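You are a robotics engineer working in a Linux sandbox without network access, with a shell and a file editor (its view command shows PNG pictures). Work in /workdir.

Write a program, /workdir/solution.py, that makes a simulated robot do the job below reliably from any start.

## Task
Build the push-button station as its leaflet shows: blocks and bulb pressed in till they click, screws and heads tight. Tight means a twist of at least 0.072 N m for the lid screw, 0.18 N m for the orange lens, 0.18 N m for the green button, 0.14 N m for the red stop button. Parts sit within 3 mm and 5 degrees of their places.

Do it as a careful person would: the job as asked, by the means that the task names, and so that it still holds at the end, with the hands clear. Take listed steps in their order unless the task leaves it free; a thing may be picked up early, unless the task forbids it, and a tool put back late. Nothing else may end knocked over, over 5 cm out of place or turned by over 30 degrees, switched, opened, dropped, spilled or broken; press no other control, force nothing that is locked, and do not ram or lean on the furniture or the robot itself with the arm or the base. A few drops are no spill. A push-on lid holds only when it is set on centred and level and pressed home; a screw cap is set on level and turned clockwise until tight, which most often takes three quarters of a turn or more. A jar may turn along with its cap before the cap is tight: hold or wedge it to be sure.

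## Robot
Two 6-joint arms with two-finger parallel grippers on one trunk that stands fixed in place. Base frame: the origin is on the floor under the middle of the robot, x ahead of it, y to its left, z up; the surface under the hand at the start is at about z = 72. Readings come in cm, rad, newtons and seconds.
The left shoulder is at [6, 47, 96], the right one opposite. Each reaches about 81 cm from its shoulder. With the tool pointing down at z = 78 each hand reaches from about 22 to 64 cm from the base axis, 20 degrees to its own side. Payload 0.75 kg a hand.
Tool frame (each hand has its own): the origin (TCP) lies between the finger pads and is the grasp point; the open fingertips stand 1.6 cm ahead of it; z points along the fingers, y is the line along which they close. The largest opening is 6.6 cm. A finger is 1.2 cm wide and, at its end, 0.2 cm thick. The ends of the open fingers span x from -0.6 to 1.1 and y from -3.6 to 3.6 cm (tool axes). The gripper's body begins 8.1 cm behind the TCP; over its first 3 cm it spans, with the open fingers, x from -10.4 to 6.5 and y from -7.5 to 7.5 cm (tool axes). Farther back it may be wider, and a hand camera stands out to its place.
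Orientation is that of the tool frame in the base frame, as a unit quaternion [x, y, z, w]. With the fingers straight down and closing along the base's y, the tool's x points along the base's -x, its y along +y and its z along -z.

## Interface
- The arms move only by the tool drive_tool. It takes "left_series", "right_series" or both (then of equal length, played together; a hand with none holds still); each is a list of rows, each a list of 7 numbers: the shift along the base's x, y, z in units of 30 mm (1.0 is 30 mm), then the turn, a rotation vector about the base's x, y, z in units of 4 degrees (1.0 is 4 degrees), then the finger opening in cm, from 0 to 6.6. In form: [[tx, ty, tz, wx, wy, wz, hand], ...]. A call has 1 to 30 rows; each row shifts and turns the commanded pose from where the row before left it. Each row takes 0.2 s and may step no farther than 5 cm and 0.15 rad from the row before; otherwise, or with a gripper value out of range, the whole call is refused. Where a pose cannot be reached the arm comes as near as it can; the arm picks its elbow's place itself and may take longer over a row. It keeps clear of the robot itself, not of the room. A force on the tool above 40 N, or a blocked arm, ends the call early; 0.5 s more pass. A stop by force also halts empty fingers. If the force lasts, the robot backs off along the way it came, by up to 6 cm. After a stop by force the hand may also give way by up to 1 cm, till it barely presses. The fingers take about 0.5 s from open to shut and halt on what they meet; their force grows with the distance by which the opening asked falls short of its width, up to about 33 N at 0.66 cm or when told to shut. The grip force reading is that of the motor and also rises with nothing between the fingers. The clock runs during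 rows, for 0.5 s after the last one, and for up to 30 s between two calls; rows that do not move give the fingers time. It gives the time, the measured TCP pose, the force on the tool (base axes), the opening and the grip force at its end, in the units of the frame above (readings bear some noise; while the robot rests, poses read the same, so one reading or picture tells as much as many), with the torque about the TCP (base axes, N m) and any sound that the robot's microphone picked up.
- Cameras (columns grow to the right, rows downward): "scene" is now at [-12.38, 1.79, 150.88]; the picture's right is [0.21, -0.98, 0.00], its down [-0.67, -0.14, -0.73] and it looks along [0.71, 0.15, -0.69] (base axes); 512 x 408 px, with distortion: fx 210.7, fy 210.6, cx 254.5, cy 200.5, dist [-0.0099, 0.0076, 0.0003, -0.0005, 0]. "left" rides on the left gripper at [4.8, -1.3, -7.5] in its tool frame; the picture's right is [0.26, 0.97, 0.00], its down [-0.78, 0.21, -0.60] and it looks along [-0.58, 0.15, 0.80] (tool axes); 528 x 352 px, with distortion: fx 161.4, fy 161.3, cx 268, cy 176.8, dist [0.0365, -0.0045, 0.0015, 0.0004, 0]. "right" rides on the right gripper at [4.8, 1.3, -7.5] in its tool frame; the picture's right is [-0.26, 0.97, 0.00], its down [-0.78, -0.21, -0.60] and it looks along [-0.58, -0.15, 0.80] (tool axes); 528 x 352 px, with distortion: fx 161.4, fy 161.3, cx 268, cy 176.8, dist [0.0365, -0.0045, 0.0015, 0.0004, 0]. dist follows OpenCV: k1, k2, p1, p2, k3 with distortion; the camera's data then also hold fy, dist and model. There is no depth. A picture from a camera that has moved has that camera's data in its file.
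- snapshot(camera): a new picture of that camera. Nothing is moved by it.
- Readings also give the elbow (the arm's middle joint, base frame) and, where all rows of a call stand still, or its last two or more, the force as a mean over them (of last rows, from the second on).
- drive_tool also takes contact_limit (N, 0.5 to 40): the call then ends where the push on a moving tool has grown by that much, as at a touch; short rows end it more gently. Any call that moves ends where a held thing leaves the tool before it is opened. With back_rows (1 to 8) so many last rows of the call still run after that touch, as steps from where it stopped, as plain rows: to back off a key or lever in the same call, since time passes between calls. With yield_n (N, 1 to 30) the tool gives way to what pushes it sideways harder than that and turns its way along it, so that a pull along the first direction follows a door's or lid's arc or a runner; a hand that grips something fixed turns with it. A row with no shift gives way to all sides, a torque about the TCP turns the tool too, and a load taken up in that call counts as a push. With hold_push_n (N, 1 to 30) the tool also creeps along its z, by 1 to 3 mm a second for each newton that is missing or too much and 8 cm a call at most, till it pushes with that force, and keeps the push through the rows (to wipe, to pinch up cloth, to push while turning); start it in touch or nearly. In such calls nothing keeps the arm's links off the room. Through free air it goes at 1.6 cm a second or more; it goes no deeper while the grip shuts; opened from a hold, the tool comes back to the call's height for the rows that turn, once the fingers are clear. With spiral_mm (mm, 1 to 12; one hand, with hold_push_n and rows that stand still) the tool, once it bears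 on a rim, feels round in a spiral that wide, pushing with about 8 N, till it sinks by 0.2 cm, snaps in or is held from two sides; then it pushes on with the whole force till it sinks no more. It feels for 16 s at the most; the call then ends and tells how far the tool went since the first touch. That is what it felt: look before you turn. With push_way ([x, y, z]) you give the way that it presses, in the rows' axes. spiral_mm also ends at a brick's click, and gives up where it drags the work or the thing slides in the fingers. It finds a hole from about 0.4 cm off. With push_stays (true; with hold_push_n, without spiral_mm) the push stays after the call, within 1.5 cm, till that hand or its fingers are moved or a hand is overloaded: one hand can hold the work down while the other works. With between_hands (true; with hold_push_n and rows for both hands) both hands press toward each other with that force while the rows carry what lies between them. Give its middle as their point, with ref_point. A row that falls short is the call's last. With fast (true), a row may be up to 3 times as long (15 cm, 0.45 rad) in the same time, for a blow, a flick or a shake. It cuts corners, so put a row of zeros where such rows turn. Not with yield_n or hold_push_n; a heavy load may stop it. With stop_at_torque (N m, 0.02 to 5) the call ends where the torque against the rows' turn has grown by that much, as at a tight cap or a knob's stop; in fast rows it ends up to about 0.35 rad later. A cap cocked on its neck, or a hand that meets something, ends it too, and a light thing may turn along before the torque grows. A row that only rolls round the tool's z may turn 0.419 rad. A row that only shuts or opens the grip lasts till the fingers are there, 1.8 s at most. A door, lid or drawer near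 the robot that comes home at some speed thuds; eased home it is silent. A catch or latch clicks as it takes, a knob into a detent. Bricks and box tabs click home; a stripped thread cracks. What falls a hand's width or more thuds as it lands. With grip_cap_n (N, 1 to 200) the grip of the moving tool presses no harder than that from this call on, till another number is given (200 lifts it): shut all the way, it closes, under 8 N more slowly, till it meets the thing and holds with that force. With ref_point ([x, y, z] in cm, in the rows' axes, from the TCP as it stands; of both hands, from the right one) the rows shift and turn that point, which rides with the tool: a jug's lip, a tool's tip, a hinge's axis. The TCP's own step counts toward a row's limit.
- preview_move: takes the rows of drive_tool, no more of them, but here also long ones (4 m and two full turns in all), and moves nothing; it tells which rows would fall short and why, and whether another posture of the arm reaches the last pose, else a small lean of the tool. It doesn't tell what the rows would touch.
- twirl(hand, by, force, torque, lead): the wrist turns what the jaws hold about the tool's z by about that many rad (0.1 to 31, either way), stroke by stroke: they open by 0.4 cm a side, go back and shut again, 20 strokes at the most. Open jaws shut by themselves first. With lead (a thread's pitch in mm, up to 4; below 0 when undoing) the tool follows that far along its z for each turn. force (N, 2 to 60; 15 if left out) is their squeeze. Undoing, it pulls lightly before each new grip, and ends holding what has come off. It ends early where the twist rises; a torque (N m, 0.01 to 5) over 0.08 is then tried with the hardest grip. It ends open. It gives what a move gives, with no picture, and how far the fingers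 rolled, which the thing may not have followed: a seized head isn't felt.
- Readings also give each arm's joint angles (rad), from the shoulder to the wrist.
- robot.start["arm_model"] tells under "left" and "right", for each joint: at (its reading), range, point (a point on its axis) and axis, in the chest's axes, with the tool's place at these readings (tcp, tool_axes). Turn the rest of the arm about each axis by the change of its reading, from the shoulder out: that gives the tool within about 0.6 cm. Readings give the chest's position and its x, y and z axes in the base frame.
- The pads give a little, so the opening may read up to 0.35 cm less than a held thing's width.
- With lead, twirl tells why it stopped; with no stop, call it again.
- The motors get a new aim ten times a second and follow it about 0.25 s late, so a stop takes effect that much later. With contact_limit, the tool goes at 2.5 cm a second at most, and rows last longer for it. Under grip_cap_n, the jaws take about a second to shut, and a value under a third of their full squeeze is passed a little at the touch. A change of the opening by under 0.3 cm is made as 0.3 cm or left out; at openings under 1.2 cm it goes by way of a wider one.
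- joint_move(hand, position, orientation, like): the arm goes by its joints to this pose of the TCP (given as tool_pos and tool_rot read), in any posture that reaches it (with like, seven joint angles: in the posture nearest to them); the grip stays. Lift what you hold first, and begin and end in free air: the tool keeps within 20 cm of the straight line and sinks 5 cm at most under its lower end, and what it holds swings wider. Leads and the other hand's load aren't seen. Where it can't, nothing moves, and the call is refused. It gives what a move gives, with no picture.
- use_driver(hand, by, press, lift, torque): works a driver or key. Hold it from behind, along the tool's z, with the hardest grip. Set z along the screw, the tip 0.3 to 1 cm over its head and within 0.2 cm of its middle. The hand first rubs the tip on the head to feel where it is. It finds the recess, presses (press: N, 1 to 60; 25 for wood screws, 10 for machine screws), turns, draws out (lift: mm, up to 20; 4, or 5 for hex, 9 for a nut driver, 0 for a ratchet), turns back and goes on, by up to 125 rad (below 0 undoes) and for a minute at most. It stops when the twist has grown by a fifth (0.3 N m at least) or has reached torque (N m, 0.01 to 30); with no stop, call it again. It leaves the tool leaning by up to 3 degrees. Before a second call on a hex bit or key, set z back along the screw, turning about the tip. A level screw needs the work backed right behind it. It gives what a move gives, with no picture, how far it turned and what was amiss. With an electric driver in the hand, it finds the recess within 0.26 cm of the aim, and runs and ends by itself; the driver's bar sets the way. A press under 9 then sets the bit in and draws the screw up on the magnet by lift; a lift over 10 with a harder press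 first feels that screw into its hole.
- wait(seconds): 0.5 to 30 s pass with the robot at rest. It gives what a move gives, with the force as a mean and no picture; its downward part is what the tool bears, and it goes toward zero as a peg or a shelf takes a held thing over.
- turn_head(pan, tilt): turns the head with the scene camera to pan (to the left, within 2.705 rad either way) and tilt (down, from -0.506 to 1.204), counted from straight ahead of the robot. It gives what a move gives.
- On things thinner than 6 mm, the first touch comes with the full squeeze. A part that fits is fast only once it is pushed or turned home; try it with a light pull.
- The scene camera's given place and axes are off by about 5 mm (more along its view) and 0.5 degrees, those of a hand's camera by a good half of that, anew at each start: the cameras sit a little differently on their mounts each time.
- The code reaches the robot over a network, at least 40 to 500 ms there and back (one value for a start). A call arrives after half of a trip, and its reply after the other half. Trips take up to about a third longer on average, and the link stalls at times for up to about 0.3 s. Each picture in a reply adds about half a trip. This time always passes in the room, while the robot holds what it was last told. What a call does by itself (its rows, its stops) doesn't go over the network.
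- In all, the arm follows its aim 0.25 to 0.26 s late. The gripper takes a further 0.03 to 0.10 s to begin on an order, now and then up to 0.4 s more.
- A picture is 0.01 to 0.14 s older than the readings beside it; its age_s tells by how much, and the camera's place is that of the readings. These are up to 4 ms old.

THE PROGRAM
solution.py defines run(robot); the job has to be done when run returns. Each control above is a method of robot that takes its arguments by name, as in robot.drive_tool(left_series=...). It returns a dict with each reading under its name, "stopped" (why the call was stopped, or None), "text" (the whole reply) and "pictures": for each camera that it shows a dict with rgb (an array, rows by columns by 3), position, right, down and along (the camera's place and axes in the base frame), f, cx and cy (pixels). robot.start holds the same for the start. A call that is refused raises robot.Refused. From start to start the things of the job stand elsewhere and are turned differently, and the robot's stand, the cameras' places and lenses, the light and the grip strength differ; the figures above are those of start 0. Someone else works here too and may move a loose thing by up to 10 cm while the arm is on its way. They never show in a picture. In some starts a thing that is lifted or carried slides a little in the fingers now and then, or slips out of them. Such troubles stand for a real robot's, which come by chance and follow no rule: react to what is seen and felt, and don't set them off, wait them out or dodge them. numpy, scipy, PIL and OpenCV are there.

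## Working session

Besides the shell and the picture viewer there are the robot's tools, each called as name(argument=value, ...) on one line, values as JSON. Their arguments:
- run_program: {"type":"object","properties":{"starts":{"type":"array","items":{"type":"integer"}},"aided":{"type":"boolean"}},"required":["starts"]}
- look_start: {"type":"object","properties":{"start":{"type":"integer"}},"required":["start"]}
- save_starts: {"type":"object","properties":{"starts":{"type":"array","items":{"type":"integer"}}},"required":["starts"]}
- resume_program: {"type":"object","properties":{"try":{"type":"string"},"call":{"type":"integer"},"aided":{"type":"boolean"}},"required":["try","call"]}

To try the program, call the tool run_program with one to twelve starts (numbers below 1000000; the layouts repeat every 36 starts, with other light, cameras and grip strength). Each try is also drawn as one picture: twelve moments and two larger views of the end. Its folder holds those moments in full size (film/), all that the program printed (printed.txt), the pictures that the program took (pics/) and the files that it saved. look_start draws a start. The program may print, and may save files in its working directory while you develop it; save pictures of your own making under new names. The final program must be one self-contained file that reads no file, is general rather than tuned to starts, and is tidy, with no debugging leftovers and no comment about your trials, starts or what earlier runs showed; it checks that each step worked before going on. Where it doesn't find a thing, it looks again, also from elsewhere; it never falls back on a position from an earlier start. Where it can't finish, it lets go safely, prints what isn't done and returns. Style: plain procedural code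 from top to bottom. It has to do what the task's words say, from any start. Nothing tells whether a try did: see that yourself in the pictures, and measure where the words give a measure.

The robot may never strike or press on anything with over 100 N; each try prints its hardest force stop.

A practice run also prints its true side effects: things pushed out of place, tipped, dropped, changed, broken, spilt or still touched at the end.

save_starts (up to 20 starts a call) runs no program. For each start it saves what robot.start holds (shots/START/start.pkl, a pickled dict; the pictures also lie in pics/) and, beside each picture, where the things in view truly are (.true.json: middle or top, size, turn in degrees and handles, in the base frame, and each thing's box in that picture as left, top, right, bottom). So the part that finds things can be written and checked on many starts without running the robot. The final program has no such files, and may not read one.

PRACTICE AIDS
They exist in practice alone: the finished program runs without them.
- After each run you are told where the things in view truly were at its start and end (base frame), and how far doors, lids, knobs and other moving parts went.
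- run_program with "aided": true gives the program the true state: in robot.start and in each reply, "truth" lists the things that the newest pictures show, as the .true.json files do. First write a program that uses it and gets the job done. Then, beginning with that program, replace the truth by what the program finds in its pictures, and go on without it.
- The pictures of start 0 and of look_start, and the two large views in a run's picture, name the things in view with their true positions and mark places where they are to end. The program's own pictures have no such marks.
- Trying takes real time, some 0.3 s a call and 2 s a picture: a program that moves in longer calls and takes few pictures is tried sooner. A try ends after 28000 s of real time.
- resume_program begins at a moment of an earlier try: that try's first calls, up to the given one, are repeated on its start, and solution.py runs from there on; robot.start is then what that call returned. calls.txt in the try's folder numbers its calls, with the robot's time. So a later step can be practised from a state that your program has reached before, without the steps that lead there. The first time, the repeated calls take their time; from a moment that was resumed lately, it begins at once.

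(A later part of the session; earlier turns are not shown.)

```bash
cd /workdir; cat src/60_finding.py src/70_planning.py
```

```text
# ---------------------------------------------------------------- finding loose parts
# A colour is log(red / green), log(blue / green) and log(brightness), each taken against the board's wood
# in the same light; then the spread of these three.

COLOURS = {"wood": (0, 0, -0.05, 0.04, 0.06, 0.35), "mat": (-0.24, 0.3, -0.06, 0.05, 0.06, 0.13),
           "white": (-0.2, 0.31, 0.35, 0.05, 0.06, 0.2), "black": (-0.19, 0.3, -0.95, 0.07, 0.09, 0.3),
           "red": (0.85, 0.22, -0.8, 0.22, 0.1, 0.5), "green": (-0.9, -0.18, 0.1, 0.2, 0.15, 0.5),
           "orange": (0.36, -0.5, -0.2, 0.08, 0.3, 0.5), "yellow": (0, -0.85, 0.1, 0.05, 0.3, 0.5),
           "cream": (-0.13, -0.05, 0.15, 0.035, 0.06, 0.3)}
CONFUSED = [{"steel", "white"}, {"steel", "black"}, {"cream", "white"}, {"cream", "yellow"}, {"orange", "red"}]
PATCH, OUTLINE = 72, 44
POSSIBLE, LIKELY, SURE = 0.18, 0.28, 0.42


def on_bench(cell, points):
    local = apply(inverse(cell["poses"]["board"]), points)
    return (local[..., 0] > -19) & (local[..., 0] < 30) & (np.abs(local[..., 1] - 2) < 53)


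def tints(cell, view):
    """For each colour, how likely each pixel of a view is to show it (0 to 255)."""
    if "tints" in view:
        return view["tints"]
    red, green, blue = np.log(cv2.GaussianBlur(view["rgb"].astype(np.float32), (0, 0), 0.6) + 10).transpose(2, 0, 1)
    features = np.array([red - green, blue - green, green])
    coarse = features[:, 2::4, 2::4].copy()
    ground = on_level(view, np.indices(coarse.shape[1:]).reshape(2, -1).T[:, ::-1] * 4 + 2, BOARD_TOP)
    local = np.abs(apply(inverse(cell["poses"]["board"]), ground)).reshape(*coarse.shape[1:], 3)
    on_board = (local < (16.2, 36.7, 1)).all(-1)
    covered, on_case = (hidden(view["camera"][:3, 3], ground, solids, 0).reshape(on_board.shape)
                        for solids in (view["solids"] + solids_about(cell, [*PARTS, "case"]), solids_of(cell, "case")))
    bare = on_bench(cell, ground).reshape(on_board.shape) & ~covered & ~on_case
    coarse[:2, ~on_board] -= np.float32(COLOURS["mat"][:2])[:, None]
    cast = np.median(coarse[:2, bare | (bare.sum() < 100)], axis=1)[:, None, None]
    weight = np.float32(bare & (np.abs(coarse[:2] - cast).sum(0) < 0.15)) + 1e-4
    for _ in range(2):
        shade = cv2.GaussianBlur(coarse[2] * weight, (0, 0), 4) / cv2.GaussianBlur(weight, (0, 0), 4)
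        weight /= 1 + ((coarse[2] - shade) / 0.12) ** 2
    features[:2] -= cast
    features[2] -= cv2.resize(shade, green.shape[::-1])
    odds = {}
    for colour, numbers in COLOURS.items():
        mean, spread = np.float32(numbers).reshape(2, 3, 1, 1)
        odds[colour] = (1 + (((features - mean) / spread) ** 2).sum(0) / 6) ** -5 / np.sqrt(spread.prod())
    odds["mat"] *= cv2.resize(np.float32(1.01 - on_board), green.shape[::-1])
    total = sum(odds.values())
    odds["steel"] = odds["white"] + odds["black"]
    view["tints"] = {colour: np.uint8(255 * (1.5 * part / total - 0.3).clip(0, 1)) for colour, part in odds.items()}
    view["tints"]["open"] = cv2.resize(cv2.erode(np.uint8(255 * ~covered), None), green.shape[::-1])
    return view["tints"]


def clear_views(views, spot, others, count):
    """The nearest views that have a free sight of a spot."""
    probes = spot + 1.2 * np.array([X, -X, Y, -Y, 0.5 * Z])
    rated = []
    for view in views:
        eye = view["camera"][:3, 3]
        seen = (in_picture(view, *project(view, probes)) & ~hidden(eye, probes, view["solids"] + others)).mean()
        if seen > 0.5:
            rated.append((np.linalg.norm(eye - spot) / seen ** 2, view))
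    return [view for _, view in sorted(rated, key=lambda entry: entry[0])[:count]]


def backdrop(cell, name):
    """The known solids in two lists: those that could be taken for a part by their colour, and the others."""
    own, alike, unlike = PARTS[name]["colour"], list(DECK["solids"]), []
    for other in cell["poses"].keys() - {name}:
        for k, solid in enumerate(solids_of(cell, other)):
            colour = own
            if other in PARTS:
                colour = PARTS[other]["colour"] if PARTS[other]["paint"][k][1] else "steel"
            elif other == "case":
                colour = "black" if k else "white"
            (alike if colour == own or {colour, own} in CONFUSED else unlike).append(solid)
    return alike, unlike


def telling(cell, view, part, points, solids, margin):
    """At which points a part would stand out in a view against its backdrop, and at which against the bare bench."""
    eye = view["camera"][:3, 3]
    ground = eye + (points - eye) * ((BOARD_TOP + 0.02 + margin - eye[2]) / np.minimum(points[:, 2:] - eye[2], -0.1))
    alike, unlike = first_hit(eye, ground, view["solids"] + solids[0], -margin), first_hit(eye, ground, solids[1], -margin)
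    gap = np.linalg.norm(points - eye, axis=1) - unlike * np.linalg.norm(ground - eye, axis=1)
    clear = on_bench(cell, ground) & (alike >= unlike) & ((unlike == 1) | (gap < 0.7 * part["radius"]))
    return clear, clear & (unlike == 1)


def patch_of(cell, view, part, spot, solids):
    """The part's colours in a view, on a square that faces the camera around a spot."""
    eye = view["camera"][:3, 3]
    along = unit(spot - eye)
    right = unit(np.cross(view["camera"][:3, 1], along))
    axes, step = np.array([right, np.cross(along, right), along]), part["radius"] / 17
    points = spot + (np.indices((PATCH, PATCH)).reshape(2, -1).T[:, ::-1] - PATCH / 2) * step @ axes[:2]
    pixels, depth = project(view, points.reshape(PATCH, PATCH, 3))
    known, bare = (mask.reshape(PATCH, PATCH) & in_picture(view, pixels, depth, 1)
                   for mask in telling(cell, view, part, points, solids, 0))
    own, grey = (sample(tints(cell, view)[colour], pixels) * mask / np.float32(255)
                 for colour, mask in ((part["colour"], known), ("steel", bare)))
    layers = np.dstack([np.maximum(own, 0.35 * grey), np.maximum(grey, 0.35 * own), known - own])
    return {"eye": eye, "axes": axes, "spot": spot, "scale": np.linalg.norm(spot - eye) / step, "layers": layers,
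            "coloured": own.sum()}


def in_patch(patch, points):
    local = (points - patch["eye"]) @ patch["axes"].T
    return local[..., :2] / local[..., 2:] * patch["scale"]


def silhouettes(patch, part, poses):
    """For each pose, where a patch would show the part's colour, and where its other materials."""
    drawn = np.zeros((len(poses), OUTLINE, OUTLINE, 2), np.float32)
    placed = [apply(poses, corners) for corners, _ in part["paint"]]
    polygons = [np.int32((0.97 * in_patch(patch, corners) + OUTLINE / 2) * 16) for corners in placed]
    for k, order in enumerate(np.argsort([-corners.mean(1) @ patch["axes"][2] for corners in placed], axis=0).T):
        for j in order:
            cv2.fillConvexPoly(drawn[k], cv2.convexHull(polygons[j][k]), (1, 0) if part["paint"][j][1] else (0, 1), shift=4)
    return drawn


def overlap(patches, part, poses, shifts):
    """How well the part's outline covers its colours (0 to 1), at each pose moved by each shift."""
    common, either = 0, 30
    for patch in patches:
        corners = np.rint(in_patch(patch, patch["spot"] + shifts) + (PATCH - OUTLINE) / 2).clip(0, PATCH - OUTLINE)
        windows = np.array([patch["layers"][y:y + OUTLINE, x:x + OUTLINE] for x, y in corners.astype(int)])
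        drawn = silhouettes(patch, part, poses)
        common += np.tensordot(drawn, windows[..., :2], ((1, 2, 3),) * 2)
        either += np.tensordot(drawn[..., 0] + drawn[..., 1], windows[..., 2], ((1, 2),) * 2) + patch["coloured"]
    return common / either


def upright(up):
    """The least rotation that turns a direction upward."""
    return rot(unit(np.cross(up, Z) + 1e-9 * Y) * acos(np.clip(up[2], -1, 1)))


def resting(part, R, spot, level):
    """The pose of a part that is turned by R, with its middle over a spot and its lowest point at a level."""
    x, y = spot[:2] - (R @ part["middle"])[:2]
    return pose(R, (x, y, level - (part["corners"] @ R[2]).min()))


def turned_up(part, ups):
    """Rotations that bring each of a part's directions upward, in all the turns in which it looks different."""
    return [rot_z(2 * pi * k / 24) @ upright(up) for up in ups for k in range(24 // part["turns"] if abs(up[2]) > 0.999 else 24)]


def ways_to_lie(cell, part, spot):
    """Poses in which a part may lie near a spot: on the board, on the mat or across the step between them."""
    board = cell["poses"]["board"]
    local = apply(inverse(board), spot)[:2]
    beyond = np.abs(local) - (16.5, 37)
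    edge = np.cross(Z, board[:3, beyond.argmax()]) * np.sign(local[beyond.argmax()])
    grounds = [(0, BOARD_TOP)] * int(beyond.max() < 1.5) + [(0, TABLE)] * int(beyond.max() > 0)
    grounds += [(radians(14), TABLE), (radians(28), TABLE)] * int(-1 < beyond.max() < 3)
    return [resting(part, rot(tilt * edge) @ R, spot, level) for tilt, level in grounds for R in turned_up(part, part["rests"])]


def ways_to_lodge(part, heights, spot, effort):
    """Poses in which a part may have lodged on what stands at a spot or, with more effort, lean on what stands beside it."""
    ground = height_at(heights, spot + np.c_[circle(0, 0, 1, 12), np.zeros(12)] * [[[0.5]], [[min(part["radius"], 3)]]])
    if ground[0].max() < BOARD_TOP + 0.3 and (effort == 1 or np.ptp(ground) < 0.3):
        return []
    ups = unit([up for up in product(range(-effort, effort + 1), repeat=3)
                if np.gcd.reduce(up) == 1 and (part["turns"] < ROUND or up[0] >= 0 == up[1])])
    poses = np.array([resting(part, R, spot, BOARD_TOP) for R in turned_up(part, ups)])
    poses[:, 2, 3] -= clearance(heights, poses, part["shape"]["edges"][::3, :3])
    return list(poses)


def screw_hole(cell, name, spot):
    """The hole of the screws' holder that lies at a spot, if the part is a screw."""
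    holes = apply(cell["poses"]["board"], SCREW_HOLES)
    return next((hole for hole in holes if name in SCREWS and np.linalg.norm((hole - spot)[:2]) < 1), None)


def in_sight(views, part, T, others):
    """1 if most of a part at T would be seen in one of the views, less if it would be hidden or inside other things."""
    points = apply(T, part["shape"]["edges"][::5, :3])
    return min(1.3 * max(1 - hidden(view["camera"][:3, 3], points, others, 0.2).mean() for view in views), 1)


def recognise(cell, views, name, spot, effort=1):
    """The pose near a spot that best fits a part, and its score (0 to 1). With more effort, more poses are tried."""
    part, others, hole = PARTS[name], solids_about(cell, [name]), screw_hole(cell, name, spot)
    views = clear_views(views, spot if hole is None else hole, others, 3)
    if not views:
        return None, 0
    if hole is not None:
        starts = [standing(*hole[:2] + aside, BOARD_TOP) for aside in product((-0.4, 0, 0.4), repeat=2)]
        return best_fit([fit(views, SCREW, T, near_pose(T, (0.2, 0.2, 0.05), 0.5), (5, 3, 2), others) for T in starts])[:2]
    solids, heights = backdrop(cell, name), relief(cell, [name])["fine"]
    patches, hollows = [patch_of(cell, view, part, spot, solids) for view in views], cv2.erode(heights, np.ones((7, 7)))

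    def refined(T):
        level = (part["rests"] @ T[2, :3]).max() > 0.999
        for height_sd, tilt_sd, belief in [(0.04, 0.3, 1)] * int(level) + [(0.3, 8, 0.88 if level else 0.95)]:
            prior = near_pose(T, (*[0.2 + part["radius"] / 20] * 2, height_sd), (tilt_sd, tilt_sd, 8))
            T, found, _ = fit(views, part["shape"], T, prior, (int(3 + part["radius"]), 4, 2, 2), others)
            belief *= in_sight(views, part, T, others) * (0.85 if name in PLATES and T[2, 2] < 0 else 1)
            belief *= np.clip(1.35 + clearance(hollows, T, part["corners"]), 0.75, 1)
            yield T, belief * overlap(patches, part, T[None], np.zeros((1, 3)))[0, 0] ** 0.6 * found

    lodged = ways_to_lodge(part, heights, spot, effort)
    poses = ways_to_lie(cell, part, spot) + lodged + [T for other, T in cell["poses"].items() if other == name and lodged]
    shifts = np.array(list(product(range(-7, 8), range(-7, 8), range(-4 * effort * bool(lodged), 1, 4)))) * part["radius"] / 10
    scores = overlap(patches, part, np.array(poses), shifts)
    starts = []
    for k in np.argsort(-scores.max(1))[:60 * effort ** 3]:
        fresh = all(np.linalg.norm(difference(poses[k], other)[3:]) > 0.4 for other in starts)
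        if fresh and len(starts) < (10 if lodged else 4) * effort ** 2 and scores[k].max() > max(0.25, scores.max() - 0.1 * effort):
            starts.append(shift(shifts[scores[k].argmax()]) @ poses[k])
    starts += [T @ shift(k * part["radius"] / 12 * Z) for T in starts[:effort - 1] for k in (-2, -1, 1, 2)]
    return best_fit([(None, 0)] + [result for T in starts for result in refined(T)])


def likely_spots(cell, views, name, count):
    """The spots of the bench at which the views agree most on a part's colour."""
    part, solids = PARTS[name], backdrop(cell, name)
    plan = np.stack(np.meshgrid(np.arange(-18.5, 29, 0.5), np.arange(-50, 55, 0.5), [0], indexing="ij"), -1)[:, :, 0]
    points = apply(cell["poses"]["board"], plan)
    heights = relief(cell, ["leaflet", *(PARTS.keys() - cell["fitted"].keys())])["fine"]
    points[..., 2] = cv2.blur(height_at(heights, points), (3, 3)) + part["lying height"]
    votes, weights = 0, 0.3
    for view in views:
        pixels, depth = project(view, points)
        weight = (25 / np.linalg.norm(points - view["camera"][:3, 3], axis=-1).clip(22)) ** 3
        weight *= in_picture(view, pixels, depth) * sample(tints(cell, view)["open"], pixels) / 255
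        vote = weight * sample(tints(cell, view)[part["colour"]], pixels) / 255
        vote[vote > 0.01] *= telling(cell, view, part, points[vote > 0.01], solids, 0.25)[0]
        votes, weights = votes + vote, weights + weight
    size = 0.6 * np.ptp(part["corners"][:, :2], axis=0).mean()
    agreement = cv2.GaussianBlur(votes / weights, (0, 0), size) - 1.5 * cv2.GaussianBlur(votes / weights, (0, 0), 2.5 * size)
    spots, high = [], BOARD_TOP + part["lying height"] + 1
    for _ in range(count):
        spots.append(points.reshape(-1, 3)[agreement.argmax()])
        agreement[np.linalg.norm((points - spots[-1])[..., :2], axis=-1) < max(3, size)] = -1
        if sum(spot[2] > high for spot in spots) == count // 2:
            agreement[points[..., 2] > high] = -1
    return spots


def note_part(cell, views, name, T):
    """Keeps the pose of a part. The lid's ends are alike but for its ribs."""
    if name == "lid":
        T = max((T, T @ pose(rot_z(pi))), key=lambda turned: edges_found(views, join(RIBS, {**LID, "edges": LID["edges"][:0]}), turned))
    cell["poses"][name] = T


def search(cell, views):
    """Looks all over the views for the parts that are still loose. Keeps, as leads, other spots where each might be."""
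    loose = [name for name in PARTS if name not in cell["fitted"] and name not in cell["done"]]
    for name in loose:
        cell["poses"].pop(name, None)
    for name in sorted(loose, key=lambda name: (name in PLATES, -PARTS[name]["radius"])):
        taken = [middle_of(cell, other) for other in loose if other in cell["poses"]]
        usual = [apply(cell["poses"]["board"], spot) for spot in USUAL_SPOTS.get(name, [])]
        finds = []
        for spot in usual + likely_spots(cell, views, name, 7):
            if all(np.linalg.norm((spot - other)[:2]) > 1.8 for other in taken) and all(find[1] < SURE for find in finds):
                finds.append((*recognise(cell, views, name, spot), spot))
        finds.sort(key=lambda find: -find[1])
        if finds and finds[0][1] > POSSIBLE:
            note_part(cell, views, name, finds[0][0])
            finds = [find for find in finds[1:] if find[1] > POSSIBLE]
        cell["leads"][name] = [spot for _, _, spot in finds[:3]]


def middle_of(cell, name):
    return apply(cell["poses"][name], PARTS[name]["middle"])


def nearest_arm(cell, spot):
    return cell["arms"]["left" if spot[1] > 0 else "right"]


def inspect(cell, name, spot):
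    """Takes a close look for a part at a spot. Returns its pose, the score and the pictures."""
    arm = nearest_arm(cell, spot)
    views = look_from(cell, arm, close_poses(cell, arm, spot, [name]))
    T, score = recognise(cell, views, name, spot)
    if score < SURE + 0.08:
        T, score = best_fit([(T, score), recognise(cell, views, name, spot, 2)])
    debug("inspect", cell, views[1], PARTS[name]["shape"], shift(spot) if T is None else T, name, score, spot, dump=views)
    return T, score, views


def locate(cell, name):
    """Measures where a loose part lies. If it is not where it was, the whole bench is searched anew."""
    for enough in (LIKELY, POSSIBLE):
        if enough == POSSIBLE:
            search(cell, survey(cell))
        best = (None, 0, [])
        for spot in ([middle_of(cell, name)] if name in cell["poses"] else []) + cell["leads"].pop(name, []):
            if best[1] < SURE:
                best = best_fit([best, inspect(cell, name, spot)])
        if best[1] > enough:
            return note_part(cell, best[2], name, best[0])
    raise Setback(f"the {name} was not found")
# ---------------------------------------------------------------- planning grips and regrips

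def grips_of(part):
    """Every way to hold a part: the tool's poses in the part's frame, the widths gripped and the costs."""
    grips = []
    for middle, axis, width, cost in part["grips"]:
        points = np.array([finger_points(width + 0.15), finger_points(width + 0.8)])
        for turn, flip, bite in product(np.radians(range(0, 360, 10)), (1, -1), part["bites"]):
            along = rot(turn * axis) @ (np.cross(Y, axis) if axis[2] else -Z)
            R = np.c_[np.cross(flip * axis, along), flip * axis, along]
            G = pose(R, middle - R @ (PAD_X, 0, FINGER_TIP - bite))
            placed = apply(G, points)
            shut, ajar = np.min([(placed @ planes[:, :3].T + planes[:, 3]).max(2) for _, planes in part["shape"]["solids"]], (0, 2))
            if shut >= 0:
                grips.append((G, width, cost + 1.5 * (part["bites"][0] - bite) + 2 * (ajar < part.get("margin", -1))))
    return [np.array(column) for column in zip(*grips)]


def alike(part, T):
    """The poses in which a part looks as it does at T, as far as they matter for gripping it."""
    turns = part["turns"]
    if turns == ROUND and abs(T[2, 2]) < 0.75:
        T, turns = T @ pose(rot_z(atan2(T[2, 1], T[2, 0]))), 2
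    return [T @ pose(rot_z(2 * pi * k / turns)) for k in range(turns)]


def posture_cost(q):
    """High where the arm is near its limits or nearly straight in the elbow or the wrist."""
    within = ((q > JOINT_LOW + 0.1) & (q < JOINT_HIGH - (0.1, 0.01, 0.1, 0.1, 0.1, 0.1))).all(-1)
    within &= (q[..., 2] > 0.5) & (np.abs(q[..., 3]) < 2) & (q[..., 4] > 0.22)
    return np.where(within, 6 * (1.05 - q[..., 2]).clip(0) ** 2 + 3 * (0.75 - q[..., 4]).clip(0) ** 2
                    + 30 * (q[..., 1] - 1.18).clip(0) + 0.01 * q[..., 5] ** 2, np.inf)


def holding_costs(arm, room, poses, grips):
    """For each pose of a part and each grip, how awkward it is to take the part or to let it go.

    Poses in which the step has already met a setback count as more awkward.
    """
    tools, widths, _ = grips
    heights = np.einsum("pi,gij->pgj", poses[:, 2, :3], tools[:, :3, :3])
    costs = np.full(heights.shape[:2], np.inf)
    for width in np.unique(widths):
        p, g = np.nonzero((heights[..., 2] < -0.45) & (np.abs(heights[..., 1]) < 0.6) & (widths == width))
        T = poses[p] @ tools[g]
        cost = posture_cost(readings_for(arm, T)) + 0.4 * np.arccos(-T[:, 2, 2].clip(-1, 1)) ** 2 + 2 * T[:, 2, 1] ** 2
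        p, g, T, cost = (column[np.isfinite(cost)] for column in (p, g, T, cost))
        tight = clearance(room["fine"], T, np.vstack([finger_points(width + 0.1), finger_points(width + 0.6)]))
        spread = clearance(room["fine"], T, finger_points(width + 1.5))
        body = clearance(room["wide"], T, BODY_POINTS)
        cost += 4 * (0.15 - tight).clip(0) + 0.3 * (spread < 0) + 0.7 * (1 - body).clip(0) ** 2
        cost += sum(0.6 * (np.abs(T - shunned)[:, :3] < (0.3, 0.3, 0.3, 6)).all((1, 2)) for shunned in arm["shunned"])
        costs[p, g] = np.where((tight > 0) & (body > -1.5), cost, np.inf)
    return costs


def free_spots(cell, room, radius):
    """Bare spots of the bench on which a part can be put down: one handy for each arm and two between them."""
    heights = raised(room["fine"], moved(join(DRIVER_BAY, *cell["lanes"]), cell["poses"]["board"])["solids"])
    points = np.dstack([*(np.indices(MAP_SIZE) * MAP_STEP + MAP_CORNER[:, None, None]), heights])
    levels = [np.uint8((np.abs(heights - level) < 0.05) & on_bench(cell, points)) for level in (BOARD_TOP, TABLE)]
    space = sum(cv2.distanceTransform(bare, cv2.DIST_L2, 5) for bare in levels) * MAP_STEP - 1.5 * levels[1]
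    space, points = space[::5, ::5], points[::5, ::5]
    left, right = (np.linalg.norm((points - shoulder(hand))[..., :2], axis=-1) for hand in SIDE)
    cramped = 4 * (radius + 3.5 - space).clip(0) + 1000 * (space < radius + 0.7)
    spots = []
    for cost in (np.abs(left - 44), np.abs(right - 44), 2 * np.maximum(left, right), 2 * np.maximum(left, right)):
        if cramped.min() < 1000:
            spots.append(points.reshape(-1, 3)[(cost + cramped + 0.05 * np.abs(points[..., 1])).argmin()])
            cramped = cramped + 1000 * (np.linalg.norm(points - spots[-1], axis=-1) < 5)
    return spots


def resting_places(cell, room, part):
    """Poses in which a part can be put down, each with its cost."""
    return [(resting(part, R, spot, spot[2]), 1.5 + 0.3 * k) for spot in free_spots(cell, room, part["radius"])
            for k, up in enumerate(part["rests"][:part["steady"]]) for R in turned_up(part, [up])]


def plan(cell, name, goals):
    """The first move of the easiest way to bring a part to one of the goal poses, with regrips where needed."""
    part, room = PARTS[name], relief(cell, [name])
    arms, grips = list(cell["arms"].values()), grips_of(part)
    for stops in ([], resting_places(cell, room, part)):
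        places = [(cell["poses"][name], np.inf)] + [(T, 0) for T in goals] + stops
        owner, poses = map(np.array, zip(*[(k, T) for k, (place, _) in enumerate(places) for T in alike(part, place)]))
        final = (owner > 0) & (owner <= len(goals))
        costs = np.array([holding_costs(arm, room, poses, grips) for arm in arms]) * (1 + final[:, None])
        costs += 6 * (name in SCREWS) * np.outer(final, np.arccos(-grips[0][:, 2, 2].clip(-1, 1)) ** 2)
        tolls, remaining = np.array([toll for _, toll in places])[owner], np.where(final, 0, np.inf)
        for _ in range(4):
            leaving = costs + remaining[:, None]
            taking = costs + leaving.min(1, keepdims=True) + grips[2]
            best = np.minimum.reduceat(taking.min((0, 2)), np.searchsorted(owner, range(len(places))))
            remaining = np.where(final, 0, best[owner] + tolls)
        if best[0] < 1.7:
            break
    if not np.isfinite(best[0]):
        raise Setback(f"there is no way to take the {name} to its place")
    first = taking[:, owner == 0]
    hand, start, grip = np.unravel_index(first.argmin(), first.shape)
    end = leaving[hand, :, grip].argmin()
    return {"arm": arms[hand], "from": poses[start], "to": poses[end], "final": final[end], "grip": grips[0][grip],
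            "width": grips[1][grip], "cost": best[0]}


def costs_as_held(cell, arm, poses):
    """How awkward it is to bring the held part to each of some poses, as it now sits in the hand."""
    grips = [np.array([inverse(arm["in hand"])]), np.array([arm["gap"]]), None]
    return holding_costs(arm, relief(cell), np.array(poses), grips)[:, 0]
```

```bash
cd /workdir; cat src/80_handling.py src/88_driver.py
```

```text
# ---------------------------------------------------------------- picking up and putting down

TIPS, PADS = np.array([PAD_X, 0, FINGER_TIP]), np.array([PAD_X, 0, 0.4])


def opening_for(cell, name, T, width):
    """An opening at which the fingers, at T, stand well clear both of a part and of its neighbours."""
    room, extra = relief(cell, [name])["fine"], 0.6
    while extra < 1.9 and clearance(room, T, finger_points(width + 1.5 * extra + 0.4)) > 0:
        extra += 0.2
    return width + extra


def grip(cell, arm):
    set_fingers(cell, arm, 0, 1)
    set_fingers(cell, arm, 0, 2)


def lift(cell, arm, height):
    shift_command(cell, arm, [k * Z for k in (0.5, *np.linspace(1.2, height, round(height)))])


def fit_in_hand(view, part, in_hand, others):
    """Fits a part that is pinched between the fingers: it can slide along the pads and pivot between them."""
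    tool, pads, creep = view["tool"], shift(TIPS - 0.3 * Z), part["creep"]
    spread = np.r_[creep * np.array([1, 0.64, 1]), np.radians([2, 6, 2])]

    def prior(T):
        return difference(inverse(tool) @ T @ inverse(in_hand) @ pads, pads) / spread

    T, found, length = fit([view], part["shape"], tool @ in_hand, prior, (14,) * (creep > 0.2) + (8, 4, 2, 2), others)
    return inverse(tool) @ T, found * length / (length + 20)


def steely(view):
    """A view in which steel stands out, by its share of blue, and the lid's holes do not."""
    red, _, blue = view["rgb"].astype(np.float32).transpose(2, 0, 1)
    return {**view, "tone": cv2.GaussianBlur(np.dstack([(blue - 0.5 * red).clip(0) + 10] * 3), (0, 0), 0.5)}


def fit_screw_point(view, in_hand):
    """Fits the point of a held screw, which pivots easily about its head."""
    tool, head, fits = view["tool"], shift(3.8 * Z), []
    for angle in np.linspace(-0.3, 0.3, 11):
        start = nudge(in_hand @ head, np.r_[0, 0, 0, 0, angle, 0])

        def prior(T):
            return difference(inverse(tool) @ T @ head, start) / (0.01, 0.01, 0.01, 0.03, 0.06, 0.01)

        T, found, length = fit([view], detail(SCREW, 0, 1.2), tool @ start @ inverse(head), prior, (3, 2, 2))
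        fits.append((inverse(tool) @ T, found * min(length / 13, 1)))
    return best_fit(fits)


def look_at_hand(cell, arm, guesses=()):
    """Measures how the held part sits between the fingers: about as it was gripped, or as in one of the guesses.

    Returns the picture, with the part as a solid in it, and whether the part was made out.
    """
    view, part, others = photograph(cell, arm), PARTS[arm["holds"]], solids_about(cell)
    creeps = (0, 0.35, 0.7) if arm["holds"] == "screwdriver" else (0,)
    starts = [T @ shift(k * Z) for T in (arm["as gripped"], *guesses) for k in creeps]
    in_hand, found = best_fit([fit_in_hand(view, part, T, others) for T in starts])
    if found < 0.7 and arm["holds"] not in SCREWS:
        slides = [pose(rot_y(angle), TIPS + (x, 0, z)) @ shift(-TIPS) @ arm["as gripped"]
                  for x, z, angle in product((-0.4, 0, 0.4), (-0.3, 0.15, 0.6), (-0.5, 0, 0.5))]
        slid = best_fit([fit_in_hand(view, part, T, others) for T in slides])
        if slid[1] > found + 0.1:
            in_hand, found = slid
            arm["as gripped"] = in_hand
    if arm["holds"] in SCREWS:
        pointed = fit_screw_point(steely(view), in_hand)
        in_hand, found = pointed if pointed[1] > 0.55 else (in_hand, found)
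    elif arm["holds"] == "screwdriver":
        arm["as gripped"] = in_hand
    debug("hand", cell, view, part["shape"], view["tool"] @ in_hand, found, difference(in_hand @ inverse(arm["in hand"]) @ shift(TIPS), shift(TIPS)), arm["gap"])
    arm["in hand"] = in_hand
    view["solids"] = view["solids"] + moved(part["shape"], view["tool"] @ in_hand)["solids"]
    return view, found > 0.22 and arm["gap"] > 0.2


def pick(cell, name, move):
    """Takes a loose part from where it is seen at the last moment."""
    arm, part, width = move["arm"], PARTS[name], move["width"]
    T = move["from"] @ move["grip"]
    make_way(cell, arm)
    travel(cell, arm, shift(4.5 * unit(Z - T[:3, 2])) @ T, 6.6)
    view, prior = photograph(cell, arm), near_pose(move["from"], (0.3, 0.3, 0.05), (0.7, 0.7, 4))
    seen, found, _ = fit([view], part["shape"], move["from"], prior, (6, 3, 2), solids_about(cell, [name]))
    debug("hover", cell, view, part["shape"], seen, found, difference(seen, move["from"]))
    if found < 0.22:
        raise Setback(f"the {name} is not where it was")
    if part["turns"] == ROUND:
        seen = seen @ pose(rot_z(-yaw_of(inverse(move["from"]) @ seen)))
    T = seen @ move["grip"]
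    arm["opening"] = opening_for(cell, name, T, width)
    align(cell, arm, shift(0.6 * Z) @ T, TIPS, 0.1)
    lower(cell, arm, TIPS, apply(T, TIPS))
    grip(cell, arm)
    debug("grip", cell, arm["gap"], width, difference(tool_pose(arm), T))
    off = difference(inverse(T) @ tool_pose(arm), pose())
    arm["in hand"] = arm["as gripped"] = inverse(move["grip"] @ pose(rot_y(off[4]), off[:3] * (1, 0, 1)))
    arm["holds"] = name
    cell["poses"].pop(name)
    glide(cell, arm, shift(4 * Z) @ tool_pose(arm))
    if not (-0.45 < arm["gap"] - width < 0.3 and look_at_hand(cell, arm)[1]):
        raise Setback(f"the {name} was not gripped")


def let_go(cell, arm):
    relax(cell, arm)
    name, T = arm["holds"], tool_pose(arm)
    cell["poses"][name], arm["holds"] = T @ arm["in hand"], None
    set_fingers(cell, arm, opening_for(cell, name, T, arm["gap"] + 0.1), 3)
    lift(cell, arm, 4)


def choose_turn(cell, arm, goal):
    """Of the turns in which the held part looks the same, goes by the handiest for a goal. Returns whether any will do."""
    count = PARTS[arm["holds"]]["turns"]
    turns = [pose(rot_z(2 * pi * k / count)) for k in range(count)]
    costs = costs_as_held(cell, arm, [goal @ turn for turn in turns]) + 0.3 * (np.arange(count) > 0)
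    for key in ("in hand", "as gripped"):
        arm[key] = arm[key] @ inverse(turns[costs.argmin()])
    return np.isfinite(costs.min())


def carry(cell, arm, goal, height):
    """Brings the held part to a height above a goal, also if it slides on the way. Returns the picture from there."""
    for _ in range(4):
        if not choose_turn(cell, arm, shift(1.4 * Z) @ goal):
            break
        before = arm["in hand"]
        travel(cell, arm, shift(height * Z) @ goal @ inverse(before))
        view, held = look_at_hand(cell, arm)
        if held and np.linalg.norm(difference(arm["in hand"], before) * (1, 1, 1, 3, 3, 3)) < 0.5:
            return view
    raise Setback(f"the {arm['holds']} has slid in the fingers")


def put_down(cell, arm, goal):
    carry(cell, arm, goal, 3)
    middle, T = apply(arm["in hand"], PARTS[arm["holds"]]["middle"]), goal @ inverse(arm["in hand"])
    align(cell, arm, shift(0.5 * Z) @ T, middle, 0.5)
    lower(cell, arm, middle, apply(T, middle) - 0.1 * Z)
    let_go(cell, arm)


def lay_aside(cell, arm):
    """Puts the held part on a free spot in whatever way the grip allows, feeling for the board."""
    room, part = relief(cell), PARTS[arm["holds"]]
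    places, tolls = zip(*resting_places(cell, room, part))
    costs = costs_as_held(cell, arm, [shift(0.3 * Z) @ T for T in places]) + tolls
    if np.isfinite(costs.min()):
        T = places[costs.argmin()] @ inverse(arm["in hand"])
    else:
        spot = min(free_spots(cell, room, part["radius"]), key=lambda spot: np.linalg.norm(spot - shoulder(arm["hand"])))
        T = pointing(arm["hand"], spot, 10)
        T[2, 3] -= clearance(room["fine"], T, np.vstack([TIPS, apply(arm["in hand"], part["corners"])]))
    travel(cell, arm, shift(4 * Z) @ T)
    align(cell, arm, shift(2 * Z) @ T, TIPS, 0.5)
    lower(cell, arm, TIPS, apply(T, TIPS) - Z)
    let_go(cell, arm)
# ---------------------------------------------------------------- the screwdriver

def pivot(turn):
    """A turn about the spot between the pads, in the tool's frame."""
    return pose(rot(turn), PADS) @ shift(-PADS)


def turn_between(a, b):
    """The least turn that takes one direction to another."""
    return unit(np.cross(a, b) + 1e-9 * Y) * acos(np.clip(unit(a) @ unit(b), -1, 1))


def swing_driver(cell, arm, way):
    """Stands the screwdriver on its point and swings the hand round the handle, till it points a given way in the fingers."""
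    for count in range(6):
        point = arm["in hand"][:3, 3]
        turn = turn_between(way, point)
        debug("slant", cell, turn, arm["in hand"][:3, 2], point, arm["gap"])
        if np.linalg.norm(turn) < (0.06 if count == 0 else 0.008 * count + 0.015):
            return
        swings = np.array([pivot(part) for part in np.linspace(0, turn + 0.03 * unit(turn), int(np.linalg.norm(turn) / 0.05) + 4)])
        arcs = np.array([standing(*spot, yaw) @ inverse(arm["in hand"]) @ swings
                         for spot in free_spots(cell, relief(cell), 2) for yaw in np.radians(range(0, 360, 15))])
        start = arcs[posture_cost(readings_for(arm, arcs)).sum(1).argmin(), 0]
        travel(cell, arm, shift(4 * Z) @ start)
        align(cell, arm, shift(Z) @ start, point, 0.3)
        lower(cell, arm, point, apply(start, point) - Z)
        debug("stood", cell, apply(tool_pose(arm), point) - apply(start, point), apply(start, point), arm["force"])
        start = tool_pose(arm)
        drive(cell, arm, [arm["aim"]] * 2, grip_cap_n=12)
        follow(cell, arm, readings_for(arm, start @ swings), push=-8 * Z)
        drive(cell, arm, [arm["aim"]] * 2, grip_cap_n=200)
        debug("swung", cell, arm["force"], difference(tool_pose(arm), start @ swings[-1]))
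        swung = turn_between(point, apply(inverse(tool_pose(arm)) @ start, point))
        guesses = [pivot(share * swung) @ arm["in hand"] for share in (1, 0.75, 0.5, 0.25, 0)]
        arm["as gripped"] = arm["in hand"] = guesses[0]
        lift(cell, arm, 4)
        look_at_hand(cell, arm, guesses[1:])
    raise Setback("the screwdriver did not turn in the fingers")


def take_driver(cell):
    """Picks the screwdriver up at a slant, with the fingers toward its point."""
    name, grips, arm = "screwdriver", grips_of(DRIVER), cell["arms"]["right"]
    if "driver's rest" in cell:
        put_driver_back(cell)
    else:
        locate(cell, name)
    poses = np.array(alike(DRIVER, cell["poses"][name]))
    slants = np.array([turn_between(Z, inverse(G)[:3, 3])[1] for G in grips[0]])
    costs = holding_costs(arm, relief(cell, [name]), poses, grips) + np.where(slants > 0, slants, np.inf)
    if not np.isfinite(costs.min()):
        raise Setback("the screwdriver is out of reach")
    start, best = np.unravel_index(costs.argmin(), costs.shape)
    debug("drivergrip", cell, costs.min(), slants[best])
    cell.setdefault("driver's rest", (poses[start], inverse(grips[0][best])[:3, 3]))
    pick(cell, name, {"arm": arm, "from": poses[start], "grip": grips[0][best], "width": grips[1][best]})
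    return arm


def set_on(cell, arm, T, point, force):
    """Brings a point of the tool onto its place at T by the shoulder alone, so that it cannot stray, and presses it down."""
    _, axes, points = arm_chain(arm["hand"], readings_for(arm, T))
    rise = np.cross(apply(T, point) - points[1], axes[1])
    miss = align(cell, arm, shift(0.7 * unit(rise)) @ T, point, 0.05, unit(rise))
    dip = np.eye(6)[1] * ((1.3 + miss @ unit(rise)) / np.linalg.norm(rise) + FRICTION[1] * (1 - arm["play"][1]))
    send(cell, arm, np.linspace(arm["aim"], arm["aim"] + dip, 7)[1:])
    debug("seton", cell, apply(tool_pose(arm), point) - apply(T, point), arm["force"], point, miss - (miss @ unit(rise)) * unit(rise))
    send(cell, arm, [arm["aim"] + bearing(arm, -k * force * Z) for k in (0.5, 1)])
    debug("pressed", cell, apply(tool_pose(arm), point) - apply(T, point), arm["force"])


def twist_screw(cell, arm, name, offset):
    """Sets the screwdriver on a screw and turns it. Returns whether it has twice met a twist well past what is asked."""
    swing_driver(cell, arm, Z)
    hold, needed = (name, SCREW_LENGTH + 0.25, -2.8), THREADS[name][0]
    travel(cell, arm, shift(3 * Z) @ upright_tool(arm, cell["poses"]["case"], *hold, arm["in hand"][:3, 3]))
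    view, held = look_at_hand(cell, arm)
    point = arm["in hand"][:3, 3]
    if not held or point[2] < 15:
        raise Setback("the screwdriver has slid in the fingers")
    T = shift((*offset, 0)) @ upright_tool(arm, sight_station(cell, view), *hold, point)
    set_on(cell, arm, T, point, 8)
    turned = turn_wrist(cell, arm, [0.14] * 35, 1.5 * needed, point)
    debug("turned", cell, name, 1.5 * needed, turned, arm["moment"][2], arm["force"], apply(tool_pose(arm), point) - apply(T, point), spy=arm)
    if turned < np.inf:
        send(cell, arm, [arm["q"] + sag(arm["hand"], arm["q"]) + bearing(arm, -16 * Z)] * 2)
        debug("again", cell, apply(tool_pose(arm), point) - apply(T, point), arm["force"], arm["moment"][2])
        turned = turn_wrist(cell, arm, [0.07] * 10, 1.8 * needed, point)
        debug("confirm", cell, name, 1.8 * needed, turned, arm["moment"][2], arm["force"], apply(tool_pose(arm), point) - apply(T, point), spy=arm)
    glide(cell, arm, shift(3 * Z) @ tool_pose(arm))
    return turned < np.inf


def drive_screw(cell, arm, name):
    """Feels round for a screw's recess, till the screw is tight."""
    if not any(twist_screw(cell, arm, name, offset) for offset in spiral(0.06, 24)):
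        raise Setback(f"the {name} did not get tight")


def lay_driver_down(cell, arm):
    rest, way = cell["driver's rest"]
    swing_driver(cell, arm, way)
    put_down(cell, arm, rest)


def drive_screws(cell):
    arm = take_driver(cell)
    for name in SCREWS:
        drive_screw(cell, arm, name)
    lay_driver_down(cell, arm)
    for name in SCREWS:
        if not sits_well(cell, arm, name, cell["fitted"][name], 0.05):
            raise Setback(f"the {name} is not screwed right down")


def put_driver_back(cell):
    """Sees to it that the screwdriver lies as it lay."""
    name, rest = "screwdriver", cell["driver's rest"][0]
    for _ in range(3):
        locate(cell, name)
        if np.linalg.norm(middle_of(cell, name) - apply(rest, DRIVER["middle"])) < 3 and cell["poses"][name][:3, 2] @ rest[:3, 2] > 0.95:
            return
        put_down(cell, *fetch(cell, name, [rest]))
    raise Setback("the screwdriver did not stay in its place")
```

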